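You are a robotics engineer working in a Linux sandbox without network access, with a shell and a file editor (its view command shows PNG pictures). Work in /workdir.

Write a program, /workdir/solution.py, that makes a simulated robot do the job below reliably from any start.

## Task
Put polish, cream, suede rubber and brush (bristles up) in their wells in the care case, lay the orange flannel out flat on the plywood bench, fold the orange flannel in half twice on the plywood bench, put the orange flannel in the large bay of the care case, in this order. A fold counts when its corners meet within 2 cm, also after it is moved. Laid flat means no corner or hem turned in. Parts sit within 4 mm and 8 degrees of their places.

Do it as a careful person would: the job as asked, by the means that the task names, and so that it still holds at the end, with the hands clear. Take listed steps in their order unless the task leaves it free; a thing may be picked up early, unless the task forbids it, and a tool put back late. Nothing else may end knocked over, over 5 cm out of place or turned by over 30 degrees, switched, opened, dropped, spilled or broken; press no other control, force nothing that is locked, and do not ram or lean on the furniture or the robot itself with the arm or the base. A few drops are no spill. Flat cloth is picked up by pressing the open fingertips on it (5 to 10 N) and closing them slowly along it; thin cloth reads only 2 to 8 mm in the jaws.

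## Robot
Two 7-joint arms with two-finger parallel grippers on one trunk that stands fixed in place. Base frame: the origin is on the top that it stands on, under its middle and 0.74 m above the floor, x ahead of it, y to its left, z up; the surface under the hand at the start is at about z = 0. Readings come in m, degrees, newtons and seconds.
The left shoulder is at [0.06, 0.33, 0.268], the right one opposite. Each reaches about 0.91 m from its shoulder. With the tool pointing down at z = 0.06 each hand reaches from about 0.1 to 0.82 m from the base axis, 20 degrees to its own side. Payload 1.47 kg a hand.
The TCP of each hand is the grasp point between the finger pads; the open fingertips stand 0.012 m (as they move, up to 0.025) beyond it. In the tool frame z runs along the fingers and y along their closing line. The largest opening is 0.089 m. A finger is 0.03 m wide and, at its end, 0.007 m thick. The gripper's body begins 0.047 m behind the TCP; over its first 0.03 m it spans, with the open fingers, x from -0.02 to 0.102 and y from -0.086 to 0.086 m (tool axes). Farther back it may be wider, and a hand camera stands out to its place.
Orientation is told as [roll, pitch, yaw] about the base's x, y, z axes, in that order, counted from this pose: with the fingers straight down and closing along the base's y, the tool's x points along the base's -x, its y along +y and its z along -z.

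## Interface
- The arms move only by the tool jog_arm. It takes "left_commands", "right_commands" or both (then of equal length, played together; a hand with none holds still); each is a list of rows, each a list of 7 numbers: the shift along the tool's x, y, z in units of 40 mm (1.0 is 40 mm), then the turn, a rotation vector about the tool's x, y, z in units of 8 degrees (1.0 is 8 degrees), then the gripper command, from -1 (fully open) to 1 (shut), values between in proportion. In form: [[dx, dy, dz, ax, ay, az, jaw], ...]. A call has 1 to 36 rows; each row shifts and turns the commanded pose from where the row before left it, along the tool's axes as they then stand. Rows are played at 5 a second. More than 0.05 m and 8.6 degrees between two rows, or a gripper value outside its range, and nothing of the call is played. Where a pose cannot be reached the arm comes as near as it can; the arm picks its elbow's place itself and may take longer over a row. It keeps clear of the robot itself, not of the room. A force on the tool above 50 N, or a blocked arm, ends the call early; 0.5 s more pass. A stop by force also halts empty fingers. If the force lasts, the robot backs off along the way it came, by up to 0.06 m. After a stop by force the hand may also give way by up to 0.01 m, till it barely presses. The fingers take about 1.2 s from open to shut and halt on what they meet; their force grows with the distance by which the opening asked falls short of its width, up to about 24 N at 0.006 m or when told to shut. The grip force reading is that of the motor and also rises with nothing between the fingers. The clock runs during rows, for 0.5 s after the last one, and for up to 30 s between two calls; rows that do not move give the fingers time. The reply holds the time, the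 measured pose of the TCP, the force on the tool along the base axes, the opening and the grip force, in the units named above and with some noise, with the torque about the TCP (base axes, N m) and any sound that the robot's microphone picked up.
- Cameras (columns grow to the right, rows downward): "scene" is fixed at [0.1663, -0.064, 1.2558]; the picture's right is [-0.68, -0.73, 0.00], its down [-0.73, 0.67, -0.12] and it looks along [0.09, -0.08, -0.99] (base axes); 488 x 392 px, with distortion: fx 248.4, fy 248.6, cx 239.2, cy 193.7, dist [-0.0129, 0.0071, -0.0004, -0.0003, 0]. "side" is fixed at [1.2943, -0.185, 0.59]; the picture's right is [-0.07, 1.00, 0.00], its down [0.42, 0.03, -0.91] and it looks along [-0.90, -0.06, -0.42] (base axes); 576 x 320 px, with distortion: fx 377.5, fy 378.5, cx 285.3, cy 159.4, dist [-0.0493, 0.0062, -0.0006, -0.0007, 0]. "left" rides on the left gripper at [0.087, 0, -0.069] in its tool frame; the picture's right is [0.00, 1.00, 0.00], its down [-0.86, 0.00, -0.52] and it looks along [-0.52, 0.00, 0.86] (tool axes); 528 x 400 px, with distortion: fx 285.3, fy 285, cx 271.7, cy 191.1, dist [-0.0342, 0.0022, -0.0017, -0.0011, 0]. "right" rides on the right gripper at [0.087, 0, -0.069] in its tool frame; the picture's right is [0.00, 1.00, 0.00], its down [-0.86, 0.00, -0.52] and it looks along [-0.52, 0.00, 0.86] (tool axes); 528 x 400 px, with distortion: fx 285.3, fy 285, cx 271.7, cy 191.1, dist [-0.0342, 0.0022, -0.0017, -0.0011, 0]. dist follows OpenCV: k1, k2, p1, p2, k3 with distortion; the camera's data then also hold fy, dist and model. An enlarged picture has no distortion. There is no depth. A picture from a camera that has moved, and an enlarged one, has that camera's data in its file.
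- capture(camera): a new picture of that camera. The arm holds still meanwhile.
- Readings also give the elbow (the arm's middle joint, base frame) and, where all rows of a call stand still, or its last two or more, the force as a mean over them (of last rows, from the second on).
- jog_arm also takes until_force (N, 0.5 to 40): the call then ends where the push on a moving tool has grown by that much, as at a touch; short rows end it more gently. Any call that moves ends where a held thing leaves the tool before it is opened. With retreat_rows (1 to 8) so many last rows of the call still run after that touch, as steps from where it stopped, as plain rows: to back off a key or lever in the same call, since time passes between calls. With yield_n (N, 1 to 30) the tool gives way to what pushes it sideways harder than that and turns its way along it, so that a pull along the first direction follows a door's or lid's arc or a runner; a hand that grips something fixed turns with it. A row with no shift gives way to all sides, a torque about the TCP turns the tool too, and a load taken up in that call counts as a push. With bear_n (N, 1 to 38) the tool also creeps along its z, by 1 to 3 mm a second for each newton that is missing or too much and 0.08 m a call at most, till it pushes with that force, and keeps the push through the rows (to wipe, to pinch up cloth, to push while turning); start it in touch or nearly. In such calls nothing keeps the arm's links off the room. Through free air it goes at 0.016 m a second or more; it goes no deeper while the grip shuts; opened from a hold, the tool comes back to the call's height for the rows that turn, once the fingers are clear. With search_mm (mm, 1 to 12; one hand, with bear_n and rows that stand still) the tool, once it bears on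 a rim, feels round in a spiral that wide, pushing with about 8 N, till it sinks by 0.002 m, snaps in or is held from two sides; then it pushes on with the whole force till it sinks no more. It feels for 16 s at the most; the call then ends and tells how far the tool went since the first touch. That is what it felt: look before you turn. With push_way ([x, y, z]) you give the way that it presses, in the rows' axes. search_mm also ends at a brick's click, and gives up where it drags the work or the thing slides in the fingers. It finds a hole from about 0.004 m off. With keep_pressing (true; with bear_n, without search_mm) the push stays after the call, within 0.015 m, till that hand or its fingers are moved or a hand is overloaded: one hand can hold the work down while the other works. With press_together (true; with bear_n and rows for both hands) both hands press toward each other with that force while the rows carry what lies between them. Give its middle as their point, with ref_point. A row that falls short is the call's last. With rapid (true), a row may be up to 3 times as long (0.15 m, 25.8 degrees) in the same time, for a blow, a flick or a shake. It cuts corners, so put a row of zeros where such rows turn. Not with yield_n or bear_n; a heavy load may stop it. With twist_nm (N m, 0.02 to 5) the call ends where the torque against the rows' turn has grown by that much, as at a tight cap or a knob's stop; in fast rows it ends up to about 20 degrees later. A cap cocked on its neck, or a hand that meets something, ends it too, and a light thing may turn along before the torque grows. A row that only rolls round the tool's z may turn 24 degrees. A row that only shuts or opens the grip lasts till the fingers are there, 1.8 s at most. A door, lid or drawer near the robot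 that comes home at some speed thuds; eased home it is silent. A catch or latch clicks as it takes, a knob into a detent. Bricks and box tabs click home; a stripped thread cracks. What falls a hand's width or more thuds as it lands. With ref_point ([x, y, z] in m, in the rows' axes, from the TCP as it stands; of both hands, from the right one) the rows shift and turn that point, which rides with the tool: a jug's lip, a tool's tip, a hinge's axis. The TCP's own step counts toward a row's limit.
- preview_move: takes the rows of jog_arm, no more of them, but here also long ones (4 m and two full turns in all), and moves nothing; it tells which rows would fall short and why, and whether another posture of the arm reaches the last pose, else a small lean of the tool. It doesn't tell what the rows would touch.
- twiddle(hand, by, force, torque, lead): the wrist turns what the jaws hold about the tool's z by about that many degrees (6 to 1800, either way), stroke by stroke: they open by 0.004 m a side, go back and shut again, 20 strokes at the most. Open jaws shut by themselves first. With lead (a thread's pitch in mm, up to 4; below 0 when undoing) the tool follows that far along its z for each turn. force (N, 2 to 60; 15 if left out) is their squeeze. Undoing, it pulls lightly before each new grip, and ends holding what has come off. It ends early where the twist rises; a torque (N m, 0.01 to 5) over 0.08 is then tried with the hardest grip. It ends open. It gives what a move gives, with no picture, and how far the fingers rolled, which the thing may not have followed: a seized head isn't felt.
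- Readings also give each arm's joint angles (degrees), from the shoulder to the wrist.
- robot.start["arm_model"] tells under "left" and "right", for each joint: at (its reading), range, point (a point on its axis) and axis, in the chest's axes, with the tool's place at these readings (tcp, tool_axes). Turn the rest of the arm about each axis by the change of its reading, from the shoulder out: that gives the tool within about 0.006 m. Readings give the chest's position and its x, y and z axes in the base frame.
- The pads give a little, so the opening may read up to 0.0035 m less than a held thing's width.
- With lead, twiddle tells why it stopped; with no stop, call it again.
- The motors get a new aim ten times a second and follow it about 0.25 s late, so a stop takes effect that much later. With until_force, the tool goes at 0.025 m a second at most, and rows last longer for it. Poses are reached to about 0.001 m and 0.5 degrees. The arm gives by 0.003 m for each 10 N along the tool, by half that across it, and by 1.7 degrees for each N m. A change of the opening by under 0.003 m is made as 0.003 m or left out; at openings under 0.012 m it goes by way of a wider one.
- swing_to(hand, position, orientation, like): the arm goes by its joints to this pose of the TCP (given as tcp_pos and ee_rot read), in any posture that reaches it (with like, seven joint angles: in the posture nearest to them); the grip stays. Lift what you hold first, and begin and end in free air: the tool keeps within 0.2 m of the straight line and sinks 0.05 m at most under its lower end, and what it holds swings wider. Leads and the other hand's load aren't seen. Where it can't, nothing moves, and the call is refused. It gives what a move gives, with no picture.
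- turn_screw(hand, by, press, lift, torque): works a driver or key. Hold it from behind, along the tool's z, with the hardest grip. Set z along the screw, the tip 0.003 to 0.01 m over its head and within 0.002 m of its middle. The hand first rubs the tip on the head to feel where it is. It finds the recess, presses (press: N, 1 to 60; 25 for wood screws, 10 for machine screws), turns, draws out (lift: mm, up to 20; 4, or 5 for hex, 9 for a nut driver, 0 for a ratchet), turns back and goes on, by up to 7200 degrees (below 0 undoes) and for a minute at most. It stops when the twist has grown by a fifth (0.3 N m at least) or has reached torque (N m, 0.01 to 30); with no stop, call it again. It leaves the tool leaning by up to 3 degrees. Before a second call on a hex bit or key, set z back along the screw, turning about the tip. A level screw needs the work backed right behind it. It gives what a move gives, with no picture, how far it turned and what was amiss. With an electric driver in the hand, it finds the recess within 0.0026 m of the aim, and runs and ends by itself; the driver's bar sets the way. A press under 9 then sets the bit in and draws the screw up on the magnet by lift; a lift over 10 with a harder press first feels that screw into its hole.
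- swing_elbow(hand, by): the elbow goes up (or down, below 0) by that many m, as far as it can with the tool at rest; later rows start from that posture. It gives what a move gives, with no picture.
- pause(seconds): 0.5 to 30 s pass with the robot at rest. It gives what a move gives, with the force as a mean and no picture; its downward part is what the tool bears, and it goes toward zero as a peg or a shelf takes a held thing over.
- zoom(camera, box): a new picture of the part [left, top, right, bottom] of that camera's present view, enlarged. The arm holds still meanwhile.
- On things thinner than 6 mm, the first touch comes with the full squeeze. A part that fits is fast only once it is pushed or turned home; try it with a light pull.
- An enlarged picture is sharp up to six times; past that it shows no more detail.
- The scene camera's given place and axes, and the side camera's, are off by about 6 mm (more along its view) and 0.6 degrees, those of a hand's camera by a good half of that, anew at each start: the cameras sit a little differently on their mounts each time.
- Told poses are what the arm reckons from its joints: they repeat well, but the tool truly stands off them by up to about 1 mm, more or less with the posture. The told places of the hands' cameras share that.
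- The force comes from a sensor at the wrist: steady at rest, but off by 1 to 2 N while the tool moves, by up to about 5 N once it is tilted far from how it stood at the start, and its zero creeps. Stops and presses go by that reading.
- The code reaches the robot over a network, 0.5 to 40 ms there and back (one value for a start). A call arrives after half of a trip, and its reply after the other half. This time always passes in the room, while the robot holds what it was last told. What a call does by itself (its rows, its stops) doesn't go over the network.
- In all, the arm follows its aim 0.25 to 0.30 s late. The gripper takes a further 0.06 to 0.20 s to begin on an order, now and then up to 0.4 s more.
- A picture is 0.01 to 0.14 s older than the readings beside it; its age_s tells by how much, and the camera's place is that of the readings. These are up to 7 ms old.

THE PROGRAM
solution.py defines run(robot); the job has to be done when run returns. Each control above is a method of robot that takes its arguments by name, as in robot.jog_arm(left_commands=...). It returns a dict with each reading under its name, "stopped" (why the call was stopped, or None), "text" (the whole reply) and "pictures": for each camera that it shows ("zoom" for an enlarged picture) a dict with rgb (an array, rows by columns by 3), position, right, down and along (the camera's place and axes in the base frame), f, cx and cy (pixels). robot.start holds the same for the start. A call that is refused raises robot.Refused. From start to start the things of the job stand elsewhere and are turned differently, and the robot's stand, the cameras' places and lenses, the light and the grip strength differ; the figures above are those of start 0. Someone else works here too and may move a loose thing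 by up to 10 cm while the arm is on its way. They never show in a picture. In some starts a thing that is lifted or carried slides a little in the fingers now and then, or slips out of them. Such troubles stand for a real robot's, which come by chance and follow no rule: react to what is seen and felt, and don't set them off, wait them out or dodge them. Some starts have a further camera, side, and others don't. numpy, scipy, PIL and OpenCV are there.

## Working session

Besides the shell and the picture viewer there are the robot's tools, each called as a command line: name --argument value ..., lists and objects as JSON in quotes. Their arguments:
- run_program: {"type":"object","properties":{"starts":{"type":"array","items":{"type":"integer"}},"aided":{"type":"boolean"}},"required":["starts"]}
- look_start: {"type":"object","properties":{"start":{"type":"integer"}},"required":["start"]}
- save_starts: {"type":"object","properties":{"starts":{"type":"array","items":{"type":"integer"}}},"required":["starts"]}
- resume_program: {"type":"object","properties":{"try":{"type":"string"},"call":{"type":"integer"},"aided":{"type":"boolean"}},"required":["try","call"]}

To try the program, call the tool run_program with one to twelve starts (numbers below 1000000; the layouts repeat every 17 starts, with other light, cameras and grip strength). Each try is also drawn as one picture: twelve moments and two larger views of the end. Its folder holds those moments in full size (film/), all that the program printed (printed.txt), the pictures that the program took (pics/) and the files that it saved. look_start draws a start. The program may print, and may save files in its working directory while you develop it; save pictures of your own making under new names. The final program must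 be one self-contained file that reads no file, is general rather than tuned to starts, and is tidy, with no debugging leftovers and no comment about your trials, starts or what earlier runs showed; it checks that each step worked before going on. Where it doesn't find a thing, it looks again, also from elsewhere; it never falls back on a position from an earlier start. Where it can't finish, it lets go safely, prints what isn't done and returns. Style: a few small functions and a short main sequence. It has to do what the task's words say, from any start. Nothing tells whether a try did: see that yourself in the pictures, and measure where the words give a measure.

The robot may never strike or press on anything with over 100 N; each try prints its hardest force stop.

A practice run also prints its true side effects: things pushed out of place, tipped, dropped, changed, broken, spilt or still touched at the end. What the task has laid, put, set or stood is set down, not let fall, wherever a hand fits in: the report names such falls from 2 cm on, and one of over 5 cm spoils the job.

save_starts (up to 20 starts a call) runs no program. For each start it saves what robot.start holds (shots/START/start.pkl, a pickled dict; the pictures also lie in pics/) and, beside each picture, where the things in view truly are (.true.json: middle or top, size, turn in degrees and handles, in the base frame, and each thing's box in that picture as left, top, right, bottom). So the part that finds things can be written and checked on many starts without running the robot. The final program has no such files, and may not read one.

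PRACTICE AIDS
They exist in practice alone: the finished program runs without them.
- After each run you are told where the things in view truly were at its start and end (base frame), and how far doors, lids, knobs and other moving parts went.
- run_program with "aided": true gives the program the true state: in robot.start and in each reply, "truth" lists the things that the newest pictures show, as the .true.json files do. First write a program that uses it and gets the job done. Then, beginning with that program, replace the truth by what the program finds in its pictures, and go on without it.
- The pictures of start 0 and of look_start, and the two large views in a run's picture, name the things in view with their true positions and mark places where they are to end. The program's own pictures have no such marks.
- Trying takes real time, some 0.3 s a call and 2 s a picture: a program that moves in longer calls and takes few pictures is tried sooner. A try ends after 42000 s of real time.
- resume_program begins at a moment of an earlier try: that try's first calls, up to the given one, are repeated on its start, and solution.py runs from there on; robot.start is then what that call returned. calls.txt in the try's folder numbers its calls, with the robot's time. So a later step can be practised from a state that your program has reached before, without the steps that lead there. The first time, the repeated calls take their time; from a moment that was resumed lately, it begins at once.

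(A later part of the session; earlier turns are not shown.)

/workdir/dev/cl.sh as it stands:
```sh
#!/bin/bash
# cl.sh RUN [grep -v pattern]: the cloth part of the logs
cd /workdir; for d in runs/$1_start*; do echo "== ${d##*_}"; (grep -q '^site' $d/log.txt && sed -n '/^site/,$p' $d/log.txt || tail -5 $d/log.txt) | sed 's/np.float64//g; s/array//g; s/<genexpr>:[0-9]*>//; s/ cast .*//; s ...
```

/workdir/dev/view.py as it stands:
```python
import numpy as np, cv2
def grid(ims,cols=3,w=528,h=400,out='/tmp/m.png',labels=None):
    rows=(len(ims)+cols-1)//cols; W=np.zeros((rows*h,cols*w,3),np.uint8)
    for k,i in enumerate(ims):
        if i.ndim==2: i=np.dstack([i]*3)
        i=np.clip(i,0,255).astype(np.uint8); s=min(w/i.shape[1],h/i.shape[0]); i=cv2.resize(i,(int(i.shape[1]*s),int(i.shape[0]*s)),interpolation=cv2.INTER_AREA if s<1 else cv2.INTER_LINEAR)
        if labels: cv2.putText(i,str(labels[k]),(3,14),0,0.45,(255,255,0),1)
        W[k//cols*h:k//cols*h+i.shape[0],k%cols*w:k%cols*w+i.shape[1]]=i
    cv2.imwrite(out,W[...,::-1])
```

```bash
cd /workdir && cat src/p1.py src/p2.py
```

```text
"""Packs the boot-care case: the four parts into their wells, then the flannel is laid flat,
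folded twice and put in the large bay.

A pose is [x, y, z, yaw, lean about x, lean about y, jaw opening] in metres and degrees.
Its yaw is not wrapped, so it also tells how far the wrist is wound.
"""
import itertools
from collections import namedtuple

import cv2
import numpy as np
from scipy import ndimage
from scipy.optimize import least_squares
from scipy.spatial.transform import Rotation

SIDE = {"left": 1, "right": -1}
OPEN = 0.0887
UP = np.array([0.0, 0.0, 1.0])
FINGERS_DOWN = np.diag([-1.0, 1.0, -1.0])


class Unfinished(Exception):
    """A step could not be done."""


class Mishap(Exception):
    """A move or a grip went wrong; the step can be tried again."""


# ---------------------------------------------------------------- geometry

def norm(v):
    return np.linalg.norm(v, axis=-1)


def unit(v):
    return np.asarray(v, float) / np.maximum(norm(v), 1e-12)[..., None]


def heading(degrees):
    a = np.radians(degrees)
    return np.stack([np.cos(a), np.sin(a), 0 * a], -1)


def bearing(v):
    return np.degrees(np.arctan2(v[1], v[0]))


def wrap(angle, period=360):
    return (angle + period / 2) % period - period / 2


def turn(vector):
    """Rotation matrix of a rotation vector in degrees."""
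    return cv2.Rodrigues(np.radians(np.array(vector, float)))[0]


def pose(xyz, yaw, jaw=OPEN, lean=0, toward=0):
    """The fingers point `lean` degrees off the vertical, toward that bearing."""
    return np.array([*xyz, yaw, *(lean * heading(toward - 90))[:2], jaw], float)


def axes(p):
    return turn([p[4], p[5], 0]) @ turn(p[3] * UP) @ FINGERS_DOWN


def pose_of(xyz, tool, jaw):
    hinge = np.cross(-UP, tool[:, 2])
    lean = unit(hinge) * np.degrees(np.arctan2(norm(hinge), -tool[2, 2]))
    return np.array([*xyz, bearing(turn(-lean) @ -tool[:, 0]), *lean[:2], jaw])


def shifted(p, by):
    return np.r_[p[:3] + by, p[3:]]


def drawn_back(p, by):
    return shifted(p, -by * axes(p)[:, 2])


def with_jaw(p, jaw):
    return np.r_[p[:6], jaw]


def tip_length(jaw):
    """How far the fingertips stand beyond the TCP."""
    return np.interp(jaw, [0, .018, .036, .053, .071, OPEN], [.0248, .0256, .0249, .0226, .0189, .0124])


def fingertips(p):
    return p[:3] + axes(p)[:, 2] * tip_length(p[6])


# ---------------------------------------------------------------- room for the arms

UPPER_ARM, FOREARM = 0.2977, 0.3512
JOINT_LIMITS = np.array([[-120, -38, -175, 10, -150, 12, -168], [120, 110, 175, 176, 150, 170, 168]])  # off the wall
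HAND_BALLS = np.array([
    [0, 0, .005, .022], [0, .035, -.04, .035], [0, -.035, -.04, .035], [0, .015, -.09, .045],
    [0, -.015, -.09, .045], [.091, 0, -.083, .024], [.055, 0, -.11, .015], [-.04, 0, -.103, .028],
    [0, 0, -.15, .045], [0, 0, -.2, .045], [0, 0, -.255, .058]])
POST_BALLS = np.array([[x, y, z, radius]
                       for x, y, radius, top in ((.06, .33, .06, .3), (.06, -.33, .06, .3), (0, 0, .055, .7))
                       for z in np.arange(.02, top, .04)])


def posture(hand, p):
    """The joint angles for a pose with the elbow straight up, and the places of wrist, elbow and shoulder."""
    side, tool = SIDE[hand], axes(p)
    shoulder, along = np.array([0.06, 0.33 * side, 0.268]), tool[:, 2]
    heel = p[:3] - 0.247 * along
    forearm = unit((heel - shoulder) * [1, 1, 0]) - 0.5 * UP
    for _ in range(5):
        out = unit(forearm - forearm @ along * along)
        wrist = heel - 0.076 * out
        span, u = norm(wrist - shoulder), unit(wrist - shoulder)
        v = unit(UP - u[2] * u)
        foot = np.clip((UPPER_ARM**2 + span**2 - FOREARM**2) / (2 * span), -UPPER_ARM, UPPER_ARM)
        upper = foot * u + np.sqrt(UPPER_ARM**2 - foot**2) * v
        line = unit(wrist - shoulder - upper)
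        forearm = unit(line + 0.226 * (line @ v * u - line @ u * v))
    outward, across = heading(bearing(u)), heading(bearing(u) + 90)
    guess = p[3] - bearing(heel - shoulder) - 180 * side
    joints = [-side * bearing(u), bearing([upper[2], upper @ outward]) - 10.2, 0,
              22.95 + np.degrees(np.arccos(np.clip(unit(upper) @ line, -1, 1))),
              side * bearing([along @ np.cross(across, forearm), -along @ across]),
              np.degrees(np.arccos(forearm @ along)), side * (guess + wrap(bearing(out @ tool) - guess))]
    return np.array(joints), wrist, shoulder + upper, shoulder


def arm_balls(hand, p):
    """Balls (x, y, z, radius) that cover hand and arm, and the margin to the arm's own limits."""
    joints, wrist, elbow, shoulder = posture(hand, p)
    arm = np.r_[np.linspace(wrist, elbow, 5), np.linspace(elbow, shoulder, 4)[1:]]
    balls = np.r_[np.c_[p[:3] + HAND_BALLS[:, :3] @ axes(p).T, HAND_BALLS[:, 3]], np.c_[arm, [0.06] * 7 + [0.125]]]
    slack = min((joints - JOINT_LIMITS[0]).min(), (JOINT_LIMITS[1] - joints).min())
    return balls, min(0.002 * slack, 0.642 - norm(wrist - shoulder))


def gap(a, b):
    return (norm(a[:, None, :3] - b[None, :, :3]) - a[:, None, 3] - b[None, :, 3]).min()


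def room(poses):
    """Smallest margin (m) of these hands' poses to joint limits, posts, bench and each other."""
    margins, bodies = [], []
    for hand, p in poses.items():
        balls, margin = arm_balls(hand, p)
        bodies.append(balls)
        margins += [margin, gap(balls[:-6], POST_BALLS), (balls[3:, 2] - balls[3:, 3]).min()]
    return min(margins + [gap(a, b) for a, b in itertools.combinations(bodies, 2)])


def way_room(way, parts=3):
    """The same along the straight lines between each hand's poses."""
    paths = {hand: np.concatenate([np.linspace(a, b, parts + 1)[1:] for a, b in zip(poses, poses[1:])])
             for hand, poses in way.items()}
    return min(room(dict(zip(paths, poses))) for poses in zip(*paths.values()))


def wrist_yaws(hand, yaw, period=180):
    """The yaws a whole number of periods from this one that the wrist may have."""
    first = (SIDE[hand] * yaw + 60) % period - 60
    return SIDE[hand] * np.arange(first, 400, period)


# ---------------------------------------------------------------- the arms

PARK = {"left": pose([0.42, 0.48, 0.22], 180), "right": pose([0.27, -0.69, 0.2], -220)}
AHEAD = {hand: pose([0.5, 0.33 * side, 0.28], 180 * side) for hand, side in SIDE.items()}
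TRAVEL_HEIGHT = 0.135


def lifted(p):
    return shifted(p, UP * max(0, TRAVEL_HEIGHT - p[2]))


def row(a, b):
    """The jog_arm row from pose a to pose b."""
    tool = axes(a)
    spin = Rotation.from_matrix(tool.T @ axes(b)).as_rotvec(degrees=True)
    return np.r_[tool.T @ (b[:3] - a[:3]) / 0.04, spin / 8, np.clip(1 - 2 * b[6] / OPEN, -1, 1)].tolist()


def commands(hands, path):
    """The rows of each hand along a path of (step, hand, pose)."""
    return {hand + "_commands": [row(a, b) for a, b in zip(path[:, i], path[1:, i])] for i, hand in enumerate(hands)}


class Arms:
    """Moves the hands through absolute poses and takes their cameras' pictures."""

    def __init__(self, robot):
        self.robot, self.last, self.at, self.holding = robot, robot.start, {}, set()
        self.mount = {hand: np.zeros(6) for hand in SIDE}
        self.cast = {hand: np.zeros(3) for hand in SIDE}
        for hand in SIDE:
            self.at[hand] = self.measured(hand, min(OPEN, self.width(hand)))

    def measured(self, hand, jaw):
        tool = Rotation.from_euler("xyz", self.last[hand + "_ee_rot"], degrees=True).as_matrix()
        p = pose_of(self.last[hand + "_tcp_pos"], tool @ FINGERS_DOWN, jaw)
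        p[3] += 360 * SIDE[hand] * round((self.last[hand + "_joint angles"][6] - posture(hand, p)[0][6]) / 360)
        return p

    def width(self, hand):
        return self.last[hand + "_grip_width"]

    def force(self, hand):
        return np.array(self.last[hand + "_ft_force"])

    def path(self, way, step, degrees):
        """Both hands' poses in even steps from where they are through the poses of the way."""
        path = [np.array([self.at[hand] for hand in way])]
        for goal in np.stack([np.atleast_2d(poses) for poses in way.values()], 1):
            change = goal - path[-1]
            count = np.ceil(max(norm(change[:, :3]).max() / step, norm(change[:, 3:6]).max() / degrees, 1))
            path += list(np.linspace(path[-1], goal, int(count) + 1)[1:])
        return path

    def can_go(self, way):
        """Whether the robot itself finds every pose of the way in reach."""
        try:
            return "every row is in reach" in self.robot.preview_move(**commands(way, np.array(self.path(way, 1, 50))))
        except self.robot.Refused:
            return False

    def move(self, way, step=0.04, rest=0, **options):
        """Goes straight through the poses given for each hand. False if the robot stopped early or fell short."""
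        path = self.path(way, step, 7.5)
        path = np.array(path + [path[-1]] * rest)
        for first in range(0, len(path) - 1, 36):
            piece = path[first:first + 37]
            self.last = self.robot.jog_arm(**commands(way, piece), **options)
            stopped = self.last["stopped"]
            if stopped:
                break
        aims = dict(zip(way, piece[-1]))
        if not (stopped or options) and self.shortfall(aims) > 0.003:
            self.last = self.robot.pause(seconds=1.0)
        for hand, aim in aims.items():
            self.at[hand] = self.measured(hand, aim[6])
        return not stopped and (bool(options) or self.shortfall(aims) < 0.025)

    def shortfall(self, aims):
        return max(norm(aim[:3] - self.last[hand + "_tcp_pos"]) for hand, aim in aims.items())

    def feel(self, hand, force, radius_mm):
        """Bears down on a rim and feels round for the hole."""
        p = self.at[hand]
        self.last = self.robot.jog_arm(**{hand + "_commands": [row(p, p)] * 3}, bear_n=force, search_mm=radius_mm,
                                       push_way=(-axes(p)[2]).tolist())
        self.at[hand] = self.measured(hand, p[6])

    def is_at(self, hand, p):
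        return norm((self.at[hand] - p)[:3]) < 0.008 and norm((self.at[hand] - p)[3:6]) < 5

    def swing(self, hand, p):
        """Takes a hand through free air to a pose, with the elbow up. False if it does not get there."""
        if not self.is_at(hand, p):
            angles = Rotation.from_matrix(axes(p) @ FINGERS_DOWN).as_euler("xyz", degrees=True)
            try:
                self.last = self.robot.swing_to(hand=hand, position=p[:3].tolist(), orientation=angles.tolist(),
                                                like=posture(hand, p)[0].tolist())
            except self.robot.Refused:
                return False
            self.at[hand] = self.measured(hand, self.at[hand][6])
        return self.is_at(hand, p)

    def park(self, hand):
        return self.swing(hand, PARK[hand]) or self.swing(hand, AHEAD[hand]) and self.swing(hand, PARK[hand])

    def travel(self, goals):
        """Takes hands up, across and down to these poses; an idle hand parks. False if they can't get there."""
        free = [hand for hand in SIDE if hand not in self.holding]
        low = {hand: lifted(self.at[hand]) for hand in free if self.at[hand][2] < TRAVEL_HEIGHT - 0.01}
        if low and not self.move(low):
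            return False
        for parked in [[hand for hand in free if hand not in goals]] + [free] * (len(goals) == 2):
            if all(map(self.park, parked)) and all(self.swing(hand, lifted(p)) for hand, p in goals.items()):
                rest = {hand: p for hand, p in goals.items() if p[2] < TRAVEL_HEIGHT or p[6] != self.at[hand][6]}
                return not rest or self.can_go(rest) and self.move(rest)
        return False

    def picture(self, hand, at=None, half=0.1):
        """A picture from a hand's camera, enlarged to `half` metres round the point `at` if given."""
        if at is None:
            picture = self.robot.capture(camera=hand)["pictures"][hand]
        else:
            tool, whole = axes(self.at[hand]), self.robot.start["pictures"].get(hand)
            whole = whole or self.picture(hand)
            seen = (at - eye(self.at[hand])) @ tool @ EYE_AXES
            middle = whole["f"] * seen[:2] / seen[2] + [whole["cx"], whole["cy"]]
            size = np.array(whole["rgb"].shape[1::-1])
            reach = size / 2 * min(1, whole["f"] * half / seen[2] / (size[1] / 2))
            middle = np.clip(middle, reach, size - reach)
            box = np.r_[middle - reach, middle + reach].round().astype(int).tolist()
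            picture = self.robot.zoom(camera=hand, box=box)["pictures"]["zoom"]
        return dict(remounted(picture, self.mount[hand]), cast=self.cast[hand])


# ---------------------------------------------------------------- cameras

EYE = np.array([0.087, 0, -0.069])
EYE_AXES = np.array([[0, -0.857, -0.515], [1, 0, 0], [0, -0.515, 0.857]])


def eye(p):
    return p[:3] + axes(p) @ EYE


def remounted(picture, error):
    """The picture with its camera shifted (m) and turned (degrees) along its own axes."""
    frame = np.c_[picture["right"], picture["down"], picture["along"]]
    right, down, along = (frame @ turn(error[3:])).T
    return dict(picture, position=picture["position"] + frame @ error[:3], right=right, down=down, along=along)


def lens(picture):
    matrix = [[picture["f"], 0, picture["cx"]], [0, picture.get("fy", picture["f"]), picture["cy"]], [0, 0, 1]]
    return np.array(matrix, float), np.array(picture.get("dist", np.zeros(5)), float)


def project(picture, points):
    matrix, (k1, k2, p1, p2, k3) = lens(picture)
    offset = points - picture["position"]
    depth = np.maximum(offset @ picture["along"], 1e-3)
    x, y = offset @ picture["right"] / depth, offset @ picture["down"] / depth
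    r = np.minimum(x * x + y * y, 2.5)
    bent = [x * k + 2 * p1 * x * y + p2 * (r + 2 * x * x), y * k + p1 * (r + 2 * y * y) + 2 * p2 * x * y]
    return np.stack(bent, -1) * np.diag(matrix)[:2] + matrix[:2, 2]


def on_plane(picture, pixels, z):
    """Where the rays through these pixels meet the level plane at height z."""
    pixels = np.asarray(pixels, float)
    flat = cv2.undistortPoints(pixels.reshape(-1, 1, 2), *lens(picture)).reshape(pixels.shape)
    rays = flat[..., :1] * picture["right"] + flat[..., 1:] * picture["down"] + picture["along"]
    return picture["position"] + rays * (z - picture["position"][2]) / np.minimum(rays[..., 2:], -1e-3)


def colours(picture, blur=1.2):
    """Per pixel: log(red/green), log(green/blue) and log(green), less the camera's colour cast."""
    logs = np.log(cv2.GaussianBlur(picture["rgb"].astype("f4"), (0, 0), blur) + 4)
    red, green, blue = np.moveaxis(logs, -1, 0)
    return np.stack([red - green, green - blue, green]) - picture["cast"][:, None, None].astype("f4")


def from_above(picture, middle, half, pitch):
    """The picture as a map of the level square round `middle`, and each map pixel's place."""
    steps = np.arange(-half, half, pitch)
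    places = middle + np.dstack([*np.meshgrid(steps, steps), np.zeros((len(steps),) * 2)])
    pixels = project(picture, places).astype("f4")
    return dict(picture, rgb=cv2.remap(picture["rgb"], pixels, None, cv2.INTER_LINEAR)), places


def smoothed(mask, close, clear):
    """The mask without gaps narrower than `close` pixels and specks narrower than `clear`."""
    for operation, size in ((cv2.MORPH_CLOSE, close), (cv2.MORPH_OPEN, clear)):
        disc = cv2.getStructuringElement(cv2.MORPH_ELLIPSE, (int(size) | 1,) * 2)
        mask = cv2.morphologyEx(mask.astype("u1"), operation, disc)
    return mask > 0


def blobs(mask, least=30):
    """The mask's connected pieces, largest first."""
    labels, count = ndimage.label(mask)
    sizes = np.bincount(labels.ravel(), minlength=count + 1)[1:]
    return [labels == i + 1 for i in np.argsort(-sizes)[:8] if sizes[i] >= least]


def border(mask):
    """The outer edge of a mask's largest piece as an index, in order round it."""
    contours, _ = cv2.findContours(mask.astype("u1"), cv2.RETR_EXTERNAL, cv2.CHAIN_APPROX_NONE)
    return tuple(max(contours, key=len)[:, 0, ::-1].T)


def rectangle(points):
    """The rectangle that best fits an outline: (x, y, yaw of the long side) and its two sides."""
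    def misfit(box):
        local = (points[:, :2] * 1000 - box[:2]) @ turn(box[2] * UP)[:2, :2]
        return (np.abs(local) - box[3:] / 2).max(1)

    centre, size, yaw = cv2.minAreaRect(points[:, :2].astype("f4") * 1000)
    x, y, yaw, *size = least_squares(misfit, np.r_[centre, yaw, size], loss="cauchy").x
    return np.array([x / 1000, y / 1000, wrap(yaw + 90 * (size[0] < size[1]), 180)]), np.sort(size)[::-1] / 1000


def view_pose(at, yaw, height, slant):
    """The camera looks at a point from this height, `slant` degrees off the vertical."""
    p = pose([0, 0, 0], yaw, OPEN, 20 - slant, yaw + 180)
    sight = heading(yaw) * np.tan(np.radians(slant)) - UP
    return shifted(p, at - sight * height - axes(p) @ EYE)


def views(arms, at, height, half=None, hands=SIDE, slants=(-28, -15, 15, 28)):
    """Yields pictures of a point from one handy place after another, each well apart from the last."""
    options = [(hand, view_pose(at, yaw, height, slant))
               for hand in hands for yaw in wrist_yaws(hand, 0, 20) for slant in slants]
    others = {**PARK, **{hand: arms.at[hand] for hand in arms.holding}}
    options = [(min(0.04, room({**others, hand: p})), hand, p) for hand, p in options if hand not in arms.holding]
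    options = [(margin + 0.2 * min(0, SIDE[hand] * p[1] + 0.08), hand, p) for margin, hand, p in options if margin > 0]
    while options:
        _, hand, p = max(options, key=lambda o: o[0] - 0.02 * norm((o[2] - arms.at[o[1]])[:3])
                         - 0.00005 * norm((o[2] - arms.at[o[1]])[3:6]))
        if arms.travel({hand: p}):
            yield arms.picture(hand, at if half else None, half)
            options = [o for o in options if norm(eye(o[2]) - eye(p)) > 0.45 * height]
        else:
            options = [o for o in options if o[1] != hand or norm((o[2] - p)[:3]) > 0.05 or abs(o[2][3] - p[3]) > 45]
```

```bash
cd /workdir && cat dev/mk.sh dev/d2.py dev/only.py dev/cq.sh dev/rs.py dev/g.py dev/dbg.py; ls dev; ls runs | tail -15
```

```text
#!/bin/bash
cd /workdir; cat src/p*.py dev/dbg.py "$@" > solution.py; python -c "import ast;ast.parse(open('solution.py').read())"
import traceback
FILM=[]
def tr(): return TRUTH.get('orange flannel')
def corners(): return np.array(tr()['own_corners']) if tr() else np.zeros((4,3))
def keep(im,tag):
    im=im.copy(); cv2.putText(im,tag,(3,im.shape[0]-8),0,0.7*im.shape[0]/330,(255,255,255),2); cv2.imwrite('f%02d.jpg'%len(FILM),im[...,::-1]); FILM.append(tag)
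def truth_text():
    if not tr(): return ''
    C=corners(); o=tr()['lies_open']; g=sorted(round(1000*norm(C[i]-C[j])) for i,j in itertools.combinations(range(4),2))
    if 0.4<o<0.6 and g[1]<70:
        P=sorted(itertools.combinations(range(4),2),key=lambda p:norm(C[p[0]]-C[p[1]]))[:2]; P.sort(key=lambda p:-C[p[0]][1])
        return 'open %.2f top-low %s'%(o,[(np.sign(C[j][2]-C[i][2]+1e-6)*(C[j]-C[i])*1000).round().astype(int).tolist() for i,j in P])
    if g[-1]<70: return 'open %.2f G %d %s'%(o,g[-1],np.c_[((C-C.mean(0))@turn(45*UP))[:,:2]*1000,C[:,2]*1000].round().astype(int).tolist())
    return 'open %.2f g %s z %s'%(o,g[:2],(C[:,2]*1000).round().astype(int).tolist())
LASTF=[None]
_fi=flannel_in
def flannel_in(picture,middle,half,case):
    r=_fi(picture,middle,half,case); LASTF[0]=(picture,middle,r); return r
def show(tag):
    picture,middle,r=LASTF[0]
    if r is None: keep(picture['rgb'],tag+' none'); return
    half=max(0.12,r.size[0]*0.68); plan,pl=from_above(picture,r.middle+0.002*UP,half,half/165); im=plan['rgb'].copy(); px=lambda q:tuple(((q-pl[0,0])[:2]/(half/165)).round().astype(int).tolist())
    if tr():
        for i,k in enumerate(on_plane(picture,project(picture,corners()),0.002)): cv2.circle(im,px(k),3,(0,255,255),1)
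    for t in r.tips[:6]: cv2.putText(im,'%.0f'%t.doubt,px(t.at-0.012*heading(t.into)),0,0.5,(255,255,255),1)
    n=len(FILM); keep(im,'%d %s %.2f'%(n,tag,tr()['lies_open'] if tr() else 0)); pickle.dump((picture,tr(),middle),open('top_%02d%s.pkl'%(n,tag),'wb'))
    log('#%d %s t%.0f'%(n,tag,ARMS[0].robot.clock),(r.size*1000).round().astype(int).tolist(),'dent %.0f r%.0f s%.0f'%(r.dent*1000,r.ridge*100,r.share*100),[k for k in range(3) if has_shape(r,k)],truth_text())
_ff=find_flannel
def find_flannel(*a):
    r=_ff(*a); show('f')
    if len(FILM)>LIMIT or ARMS[0].robot.clock>TMAX: raise Unfinished('practice limit')
    return r
LIMIT=40; TMAX=1500
_sc=second_grips
def second_grips(*a):
    r=_sc(*a); show('k'); log('  ',[round(1000*norm(s.at-a[1])) for s,_ in r]); return r
_trl=trail
def trail(arms,end,yaw):
    r=_trl(arms,end,yaw); log('   T%d'%(yaw-Y0[0]) if r else '   noT'); return r
Y0=[0]
_fg=first_grip
def first_grip(*a):
    r=_fg(*a); Y0[0]=r[0]; return r
def mishap_logged(name):
    f=globals()[name]
    def g(*a):
        log(name) if name!='flatten' else 0
        try: return f(*a)
        except Mishap as e:
            tb=traceback.extract_tb(e.__traceback__); log('  MISHAP t%.0f'%ARMS[0].robot.clock,'>'.join('%s:%d'%(t.name,t.lineno) for t in tb[1:] if t.name!='g'),[a[0].width(h) for h in SIDE]); raise
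    globals()[name]=g
for _n in ('flatten','fold_once','fold_again','put_in_bay'): mishap_logged(_n)
_pi=pinch
_pr=press
Z={}
def press(arms,poses,f):
    _pr(arms,poses,f); Z.clear(); Z.update({h[0]+('%d'%round(float(norm(arms.at[h][4:6]))/12) if norm(arms.at[h][4:6])>6 else ''):round(1000*float(standing(arms.at[h])),1) for h in poses})
def pinch(arms,poses,*a):
    r=None
    try: r=_pi(arms,poses,*a); return r
    finally: log('   pinch' if r else '   NOPINCH',' '.join('%s=%s'%z for z in Z.items()),[round(1000*arms.width(h),1) for h in poses if arms.width(h)<0.03])
_st=stretch
def stretch(arms,s,m):
    r=_st(arms,s,m)
    if abs(r-0.26)>0.008: log('   sp %.0f>%.0f'%(1000*s,1000*r))
    return r
_sp=spread
def spread(arms,spots,middle,ending,*a):
    r=_sp(arms,spots,middle,ending,*a)
    if r and ending is OVER_EDGE: log('   EDGE')
    return r
_pn=pin
def pin(a,w):
    _pn(a,w)
_be=begin
def begin(arms,o):
    r=_be(arms,o)
    if r is None: log('   no plan',{h:len(x) for h,x in o.items()})
    return r
_fs=find_site
def find_site(arms,case):
    r=_fs(arms,case); c=np.array(TRUTH['wooden care case']['centre']) if 'wooden care case' in TRUTH else np.r_[case[:2]-[0,0.1],0]
    log('site',case.round(3),'edge err out/along',((r.edge-c-[0.1005,0.5675,0])@turn(45*UP)*1000)[:2].round(1),'front err %.1f'%(1000*(r.place[0]+FRONT-c[0]-0.155)),'cast',arms.cast,'mount',arms.mount); return r
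_gf=grip_faces
def grip_faces(arms,*a): r=_gf(arms,*a); log('   faces',arms.width('left'),arms.force('left')); return r
_run=run
def run(robot):
    _run(robot); log('END t%.0f'%ARMS[0].robot.clock,truth_text())
TMAX=640
def pack_parts(arms):
    case=find_case(arms)
    for hand in SIDE: calibrate(arms,hand,case)
    return case
TMAX=560
_fo=fold_once
def fold_once(*a): raise Unfinished('flat')
#!/bin/bash
# cq.sh RUN [extra grep -v]: compact cloth log
cd /workdir; dev/cl.sh $1 "REFUSED|POSTURE|^site|no travel|${2:-^zzz}" | sed 's/stopped in row.*left the tool.*/left the tool/; s/:[0-9]*>/>/g; s/ open / /; s/ dent / d/; s/ f t/ t/; s/ g \[.*//; s/ k t[0-9]* .*\] \(0\.[0-9]*\).*/k/; s/^\(  SHORT t [0-9.]* [a-z]*\).*/\1/; s/ \[\] / /' | tr '\n' ' ' | sed 's/#\([0-9]*\) t/\n#\1 t/g; s/==/\n==/g; s/  */ /g' | sed 's/ \[\[[-0-9][^ ]*\]\]\]*//; s/ top-low//; s/faces \([0-9.]*\) \[[^]]*\]/faces \1/; s/NOPINCH /x/g; s/ \[\]//g; s/pinch //g; s/ s[0-9]* / /; s/fold_once\|fold_again\|put_in_bay//'; echo
# rs.py RUN_startN VIEW : writes /tmp/cal.py and prints the call to resume at
import sys,re
run,view=sys.argv[1],sys.argv[2]
L=open(f'/workdir/runs/{run}/log.txt').read()
s=re.search(r'^site \[(.*?)\] edge err out/along \[(.*?)\] front err (\S+) cast (.*) mount (.*)$',L,re.M)
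case=[float(x) for x in s[1].split()]; e=[float(x)/1000 for x in s[2].split()]
open('/tmp/cal.py','w').write(f'''
def setup(robot):
    array=np.array; arms=Arms(robot); case=array({case}); arms.cast={s[4]}; arms.mount={s[5]}
    c=array([min((0.392,0.442),key=lambda x:abs(x-case[0])),min((-0.16,-0.21),key=lambda y:abs(y+0.1-case[1])),0])
    edge=c+[0.1005,0.5675,0]+{e[0]}*heading(45)+{e[1]}*heading(135); front=c[0]+0.155+{float(s[3])/1000}
    return arms,Site(case,edge,array([front-FRONT,max(edge[1]-0.212,case[1]+0.24),0]))
SN={{}}
def snap(arms,tag,at,half=0.22,cam='side'):
    whole=arms.robot.capture(camera=cam)['pictures'][cam] if cam not in SN else SN[cam]; SN[cam]=whole
    c=project(whole,np.array(at,float)); r=whole['f']*half/((np.array(at)-whole['position'])@whole['along']); H,W=whole['rgb'].shape[:2]
    box=[int(max(0,c[0]-r)),int(max(0,c[1]-r)),int(min(W,c[0]+r)),int(min(H,c[1]+r))]
    keep(arms.robot.zoom(camera=cam,box=box)['pictures']['zoom']['rgb'],'%d %s'%(len(FILM),tag)); log('  snap',len(FILM)-1,tag,(corners()*1000).round().astype(int).tolist(),[arms.width(h) for h in SIDE])
''')
t=float(re.search(r'^#%s \w t(\d+)'%view,L,re.M)[1])
C=[l.split() for l in open(f'/workdir/runs/{run}/calls.txt')]
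print([ (c[0],c[1]) for c in C if c[3]=='zoom' and abs(float(c[1])-t)<1])
import sys,glob,cv2; sys.path.insert(0,'/workdir/dev')
from view import grid
F=[]
for a in sys.argv[3:]:
    run,nums=a.split(':'); F+=['/workdir/runs/%s/f%02d.jpg'%(run,int(n)) for n in nums.split(',')]
w=int(sys.argv[2]); grid([cv2.imread(f)[...,::-1] for f in F],int(sys.argv[1]),w,w)
import builtins, pickle
np.set_printoptions(precision=4, suppress=True, linewidth=200)
_log=open('log.txt','w')
def log(*a): builtins.print(*a,file=_log,flush=True)
TRUTH={}
class Spy:
    def __init__(s,r):
        s.r=r; s.start=r.start; s.Refused=r.Refused; s.clock=0; TRUTH.update({t['name']:t for t in r.start.get('truth',[])})
    def __getattr__(s,n):
        def f(**kw):
            try: o=getattr(s.r,n)(**kw)
            except s.Refused as e: log('  REFUSED t',s.clock,n,kw.get('hand'),np.round(kw.get('position',0),2),str(e)[:160]); raise
            pass; TRUTH.update({t['name']:t for t in o.get('truth',[])}); s.clock=o.get('clock',s.clock)
            if o.get('stopped') and 'until_force' not in kw and 'search_mm' not in kw: log('  STOP t',s.clock,o['stopped'][:100],n,{k:v for k,v in kw.items() if 'commands' not in k},[o[h+'_joint angles'] for h in SIDE])
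            if n=='swing_to' and np.abs(np.array(o[kw['hand']+'_joint angles'])-kw['like']).max()>15: log('  POSTURE',kw['hand'],np.round(kw['position'],2),np.round(kw['like']),o[kw['hand']+'_joint angles'])
            return o
        return f
_move=Arms.move
def _m(s,way,*a,**kw):
    ok=_move(s,way,*a,**kw)
    for h,w in way.items():
        e=s.at[h]-np.atleast_2d(w)[-1]
        if not s.last['stopped'] and 'bear_n' not in kw and (norm(e[:3])>0.007 or norm(e[3:6])>2.5): log('  SHORT t',s.last['clock'],h,np.atleast_2d(w)[-1],e,s.last[h+'_joint angles'],s.last[h+'_ft_force'],s.last['text'][:200].split('clock')[0])
    return ok
Arms.move=_m
def traced(name,fmt):
    f=globals()[name]
    def g(*a,**k):
        r=f(*a,**k)
        try: log(name,'t=%.0f'%(ARMS[0].last['clock']),fmt(r,*a))
        except Exception as e: log(name,'fmt error',repr(e))
        return r
    globals()[name]=g
ARMS=[]
_init=Arms.__init__
def _i(s,r): _init(s,Spy(r)); ARMS.append(s)
Arms.__init__=_i
TN={'polish':'red polish tin','cream':'blue cream jar','rubber':'grey suede rubber','brush':'shoe brush'}
_on=outline_near
NF=[0]
def outline_near(name,picture,place,within):
    r=_on(name,picture,place,within)
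    if r is None: NF[0]+=1; log('  no outline',name,NF[0]); pickle.dump((name,picture,place),open('fail%d.pkl'%NF[0],'wb'))
    return r
_tr=Arms.travel
def _t(s,goals,*a):
    r=_tr(s,goals,*a)
    if not r: log('  no travel t',s.last['clock'],{h:p[:6].round(2).tolist() for h,p in goals.items()})
    return r
Arms.travel=_t
def terr(n,m):
    t=TRUTH.get(TN[n]); return ((m-t['centre'])*1e3).round(1).tolist()+[t['tilt']] if t else None
_feel=Arms.feel
def _f(s,h,*a): z=s.at[h].copy(); _feel(s,h,*a); log('  feel',((s.at[h]-z)[:3]*1e3).round(1),s.last['text'][:160].split('clock')[0].strip())
Arms.feel=_f
traced('measure_part',lambda r,a,n,p,c:(n,r and (r[0].round(3).tolist(),round(tilt(r[1][:,2])),terr(n,r[0]))))
traced('approach',lambda r,a,n,pl:'%s %s %s of %d'%(r[0],r[1][:6].round(2).tolist(),r[2][3:6].round(0),len(pl)))
traced('still_there',lambda r,p,n,pt:bool(r))
traced('case_still_at',lambda r,p,c:(r,r or pickle.dump((p,c),open('case%.0f.pkl'%ARMS[0].last['clock'],'wb'))))
traced('pick',lambda r,a,h,g,w:(r,a.width(h)))
_bo=back_off
def back_off(arms,hand,jaw): log('  release at',arms.at[hand][:3],arms.force(hand),arms.width(hand)); _bo(arms,hand,jaw)
c0.py
c1.py
c2.py
c3.py
c4.py
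c5.py
c6.py
c7.py
cl.py
cl.sh
cq.sh
cs.sh
d2.py
dbg.py
e1.py
e2.py
e3.py
e4.py
e5.py
e6.py
e7.py
ed.py
fv.py
g.py
kin.py
ld.py
lib0.py
lib1.py
mk.sh
model.py
mont.py
off.py
only.py
q1.py
r1.py
rs.py
see.py
sl.sh
t1.py
t2.py
t3.py
t4.py
tp.py
view.py
x1.py
x2.py
x3.py
x4.py
x5.py
x6.py
x7.py
055_start3
055_start5
055_start6
055_start8
055_start9
056_start11
056_start16
056_start19
056_start2
056_start20
056_start22
056_start25
056_start3
056_start5
056_start8
```

```bash
cd /workdir && dev/cq.sh 056; cat src/p4.py | tail -90
```

```text
== start11 
#0 t35 [206,180] d56 r29 0.32 l=1.4 [2.3] T0 #1k [169,217,262,217] r1=1.7 [2.3] sp 168>204 
#2 t139 [297,241] d41 r23 0.74 l=1.4 r=1.3 [2.3,2.3] EDGE 
#3 t189 [298,227] d9 r4 0.78 
#4 t219 [301,299] d11 r5 [0] 0.99 END t222 0.99 
== start16 
#0 t35 [193,162] d76 r23 0.23 l=1.1 [2.5] T0 #1k [227,249,227] xr=3.0 xr=2.5 r=2.6 [1.7] sp 226>274 
#2 t163 [294,242] d105 r22 0.66 l=1.1 r=1.7 [2.5,2.5] EDGE 
#3 t214 [299,235] d10 r11 0.82 
#4 t243 [298,297] d43 r26 0.94 l=0.9 r=1.8 [2.5,2.5] EDGE 
#5 t300 [299,239] d5 r6 0.84 
#6 t330 [298,297] d45 r29 0.93 l=1.0 r=1.8 [2.5,2.5] EDGE 
#7 t383 [298,239] d5 r6 0.83 
#8 t413 [298,297] d48 r29 0.93 l=1.2 r=1.6 [2.5,2.5] EDGE 
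#9 t462 [299,239] d5 r6 0.84 
#10 t492 [299,296] d46 r29 0.93 l=0.9 r=1.5 [2.5,2.8] EDGE 
#11 t548 [298,235] d8 r11 0.82 
#12 t579 [299,297] d46 r30 0.93 END t582 0.93 
== start19 
#0 t35 [203,175] d78 r22 0.30 xl=4.5 l=1.2 [2.3] T0 #1k [168] xr1=3.4 T0 #2k [185,201,156] xr=3.0 xr=2.2 SHORT t 177.6 right r2=1.9 [4.3] sp 155>179 
#3 t220 [298,141] d88 r22 0.31 xl=1.9 xl=2.8 l=1.7 [3.6] T0 #4k [164,152,179] no plan {'left': 1,'right': 3} xr2=3.3 xr1=1.8 T0 #5k [155,155,157,157] no plan {'left': 1,'right': 3} r=1.8 [3.2] sp 154>184 #6k [172,153] xr=4.2 xr=7.3 T90 #7k T0 #8k [154] SHORT t 503.5 right r1=1.7 [3.6] sp 153>153 
#9 t534 [198,185] d47 r25 0.30 l=1.9 [2.3] T0 #10k [253,271,253] r=1.3 [2.3] sp 252>300 
#11 t637 [385,168] d129 r25 0.40 END t640 0.40 
== start2 
#0 t35 [205,177] d79 r23 0.30 xl=2.3 xl=4.5 l=1.2 [2.3] T0 #1k [189,178,163] xr=3.4 xr1=3.4 r2=2.7 [2.8] sp 162>168 
#2 t183 [262,131] d61 r26 0.29 xl=2.4 r=2.6 xl=12.4 r=3.0 xl=2.2 xl=2.9 xl=2.8 l=1.4 [2.3] T0 #3k [220,209,183,198,183] r=1.9 [2.8] sp 219>285 #4k [157] no plan {'left': 1,'right': 5} T0 #5k [165,186,187,186] xr1=4.0 xr=2.1 r=2.6 [2.3] sp 186>222 #6k T90 #7k [163,163] xr1=2.6 r1=2.9 [2.1] sp 162>228 
#8 t548 [322,144] d94 r26 0.36 xl=2.2 l=2.0 [2.8] T0 #9k [206,214,206,200,206] xr=3.1 xr=3.0 xr=3.6 r=3.0 [2.8] sp 199>235 #10k [195,215] r=1.6 [2.3] sp 194>290 #11k T0 #12k [222,229,198,227,182,190,182] xr=3.2 r=2.0 [3.7] #13k [219] r=1.6 [2.3] sp 218>296 END t947 0.43 
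== start20 
#0 t36 [208,172] d63 r29 0.28 l=1.2 [2.4] T0 #1k [198,240,236,240] r=1.9 [2.4] 
#2 t140 [299,212] d21 r18 0.69 l=1.4 r=1.2 [2.4,2.4] EDGE 
#3 t186 [298,230] d10 r9 0.78 
#4 t216 [300,295] d19 r18 0.98 l=1.3 r=1.1 [2.4,2.4] EDGE 
#5 t265 [299,239] d8 r6 0.83 
#6 t294 [299,295] d21 r21 0.98 l=1.4 r=1.2 [2.4,2.4] EDGE 
#7 t347 [298,229] d9 r8 0.80 
#8 t377 [299,295] d20 r20 0.98 l=1.5 r=1.1 [2.4,2.4] EDGE 
#9 t430 [298,234] d10 r9 0.80 
#10 t462 [299,295] d17 r18 [0] 0.98 END t465 0.98 
== start22 
#0 t45 [202,175] d72 r26 0.27 xl1=3.1 l=1.1 [2.4] T0 #1k [194,207,170,186,170] xr1=2.2 r=1.6 [2.4] sp 206>278 
#2 t186 [293,172] d96 r23 0.35 l=1.2 r=1.8 [2.4,2.4] sp 182>212 
#3 t267 [287,199] d58 r25 0.49 SHORT t 307.1 right l=1.3 r=1.4 [2.7,2.1] 
#4 t334 [319,210] d107 r22 0.45 xl=2.0 l=1.2 [2.4] T0 #5k [293,311,293] r=0.9 [2.1] sp 292>316 
#6 t438 [389,173] d134 r16 0.41 l=1.4 r=1.5 [1.5,2.1] 
#7 t494 [287,283] d38 r22 0.85 xl=1.2 r=1.2 l=1.1 r=0.9 [2.7,2.4] sp 233>251 EDGE 
#8 t586 [293,212] d28 r12 0.68 END t589 0.68 
== start25 
#0 t35 [236,160] d72 r27 0.29 xl=4.6 xl=2.6 l=1.4 [9.9] T0 #1k [221,240,245,236,214,236] xr=2.4 xr=2.3 xr=2.4 xr=2.2 r=1.9 [5.0] sp 213>231 
#2 t209 [304,139] d29 r20 0.40 xl=1.1 r=2.2 l=2.0 [2.3] T0 #3k [234,241,234] xr=11.2 r=2.0 [2.3] sp 240>270 #4k T0 #5k [194,201,216,201] SHORT t 364.5 right r=1.8 [8.9] sp 193>223 
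#6 t410 [318,159] d50 r26 0.46 l=1.4 r=1.2 [2.0,2.3] sp 238>250 
#7 t460 [304,222] d33 r26 0.72 xl=1.5 r=1.6 l=1.0 r=1.5 [2.3,2.0] sp 234>240 EDGE 
#8 t538 [299,231] d25 r14 0.77 
#9 t568 [298,297] d9 r16 [0] 0.99 END t572 0.99 
== start3 
#0 t35 [209,174] d61 r29 0.28 l=1.1 [1.9] T0 #1k [252,252,224,201,224] xr=3.1 xr=3.9 xr=3.5 xr=3.8 xr=3.3 T0 #2k [231,250,231] xr=2.4 SHORT t 204.5 right r=2.3 [1.9] sp 249>285 
#3 t246 [309,207] d95 r26 0.45 l=1.3 [2.4] T0 #4k [171,240,257,240] xr1=3.8 xr=2.8 xr=2.0 xr=2.8 T0 #5k [161,235,249,235] xr2=4.5 xr=2.5 xr=2.2 xr=2.2 T90 #6k [237,168,229,193,234,193] xr=3.4 xr1=3.6 xr=3.6 xr=4.0 SHORT t 564.4 right r=3.5 [2.9] sp 233>269 #7k [212,246,251] xr=3.4 xr=6.1 xr=4.2 T0 #8k [264,258,264] xr=2.5 xr=2.2 SHORT t 703.7 right r=2.2 [1.9] sp 263>293 
#9 t740 [290,241] d141 r27 0.50 END t743 0.50 
== start5 
#0 t37 [203,177] d72 r27 0.27 xl1=2.9 l=1.3 [2.6] T0 #1k [221,225,183,203,183] xr=2.7 xr=2.7 xr=2.9 xr=2.7 r=2.9 [2.6] sp 182>206 
#2 t232 [296,213] d103 r21 0.55 l=1.2 r=1.7 [2.6,2.9] 
#3 t289 [307,247] d18 r15 0.79 l=1.3 r=1.7 [2.6,2.6] EDGE 
#4 t334 [299,236] d12 r12 0.81 
#5 t364 [299,299] d7 r9 [0] 0.99 END t368 0.99 
== start8 
#0 t35 [235,159] d74 r27 0.29 xl=4.8 xl=2.5 l1=1.9 [4.0] T0 #1k [179,173,172,158,172] xr1=2.3 xr1=2.1 xr=2.7 r2=4.4 [2.7] sp 157>157 
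#2 t192 [295,131] d59 r23 0.34 xl=3.5 xl=9.0 l=1.6 [2.5] T0 #3k [238,249,238] r=1.6 [2.7] 
#4 t315 [329,130] d60 r28 0.35 xl=1.2 r=13.0 xl=3.3 l=1.6 [2.5] T0 #5k T0 #6k T90 #7k T0 #8k [161] r=1.8 [4.5] sp 160>202 #9k [226,220] xr=2.1 r=1.8 [2.7] sp 219>225 
#10 t565 [313,110] d65 r22 0.26 END t567 0.26 
    arms.move({hand: with_jaw(arms.at[hand], jaw)}, rest=1)
    arms.move({hand: drawn_back(arms.at[hand], 0.04)}, step=0.015)


def still_there(picture, name, part):
    found = outline_near(name, picture, part[0], 0.05)
    return found and np.abs(outline_misfit(name, *part, [(picture, found[0])])).mean() < 2.5


def pick(arms, hand, grip, width):
    """Goes down round a part and grips it. Backs off if the way is blocked or the width is wrong."""
    arms.move({hand: drawn_back(grip, 0.035)}, step=0.015, rest=2)
    if arms.move({hand: grip}, step=0.01, until_force=6) or norm((arms.at[hand] - grip)[:3]) < 0.003:
        arms.move({hand: with_jaw(arms.at[hand], 0)}, rest=2)
        if abs(arms.width(hand) - width) < 0.007:
            return True
    back_off(arms, hand, max(grip[6], arms.width(hand) + 0.008))
    return False


def lower(arms, hand, release, case=None):
    """Carries the gripped part low to its place and lowers it till it stands; into a well if the case is given."""
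    *across, above = carry_way(arms.at[hand], release)
    if not arms.move({hand: across}, step=0.025) or case is not None and not case_still_at(arms.picture(hand), case):
        return False
    if arms.move({hand: above}, step=0.01, until_force=5):
        arms.move({hand: with_jaw(shifted(release, -0.003 * UP), 0)}, step=0.003, until_force=4)
    if case is not None and 0.0055 < arms.at[hand][2] - release[2] < 0.014:
        arms.feel(hand, 6, 4)
    return arms.at[hand][2] - release[2] < 0.0055


def set_down(arms, hand, grip, release, case):
    """Sets the gripped part down at its place, or else back where it was. Returns the pose at which it let go."""
    if not lower(arms, hand, release, case) and arms.width(hand) > 0.01:
        lower(arms, hand, grip)
        arms.move({hand: shifted(arms.at[hand], -0.1 * UP)}, until_force=3)
    let_go = arms.at[hand]
    back_off(arms, hand, max(arms.width(hand) + 0.006, release[6]))
    return let_go


def is_seated(name, part, case):
    middle, frame = part
    off = middle - in_case(case, WELLS[name], CASE_FLOOR + SIZES[name][2] / 2)
    askew = abs(wrap(bearing(frame[:, 0]) - case[2] - 90, 180)) if name in BLOCKS else 0
    return norm(off[:2]) < 0.0035 and abs(off[2]) < 0.004 and abs(frame[2, 2]) > 0.995 and askew < 6


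def targets_for(name, frame, case):
    """(point of the floor, yaw) for a level part in its well, or for a tilted one in the large bay."""
    if abs(frame[2, 2]) > 0.995:
        yaws = (90, 270) if name in BLOCKS else range(0, 360, 15)
        return True, [(in_case(case, WELLS[name], CASE_FLOOR), case[2] + yaw) for yaw in yaws]
    return False, [(in_case(case, np.add(BAY, [-0.01, 0.01]), CASE_FLOOR), yaw) for yaw in range(0, 360, 30)]


def pack(arms, name, parts, case):
    """Seats a part in its well, first standing it up in the large bay if need be. Returns the case's place."""
    doubted = None
    for _ in range(12):
        part = parts[name]
        if is_seated(name, part, case) or is_seated(name, part, case := find_case(arms, case)):
            return case
        to_well, targets = targets_for(name, part[1], case)
        things = solids(case, {other: place for other, place in parts.items() if other != name})
        hand, grip, release, width = approach(arms, name, carry_plans(name, part, targets, things))
        unmoved = doubted is not None and norm(doubted - part[0]) < 0.004
        if not (unmoved or still_there(arms.picture(hand), name, part)):
            doubted = part[0]
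        elif pick(arms, hand, grip, width):
            let_go = set_down(arms, hand, grip, release, case if to_well else None)
            parts[name] = np.r_[fingertips(let_go)[:2], 0.03], part[1]
        parts[name] = find_part(arms, name, parts, case)
    raise Unfinished(f"the {name} is not in its well")


def pack_parts(arms):
    """Finds the case and the parts and seats them in the task's order. Returns the case's place."""
    case = find_case(arms)
    for hand in SIDE:
        calibrate(arms, hand, case)
    parts = {}
    for name in WELLS:
        parts[name] = find_part(arms, name, parts, case)
    for name in WELLS:
        case = pack(arms, name, parts, case)
    return case
```

```bash
cd /workdir && python dev/g.py 6 300 056_start3:0,1,2,3,4,5,6,7,8,9 056_start8:0,1,2,3,4,5,6,7,8,9,10 056_start5:0,1,2
```

```text
(no output)
```

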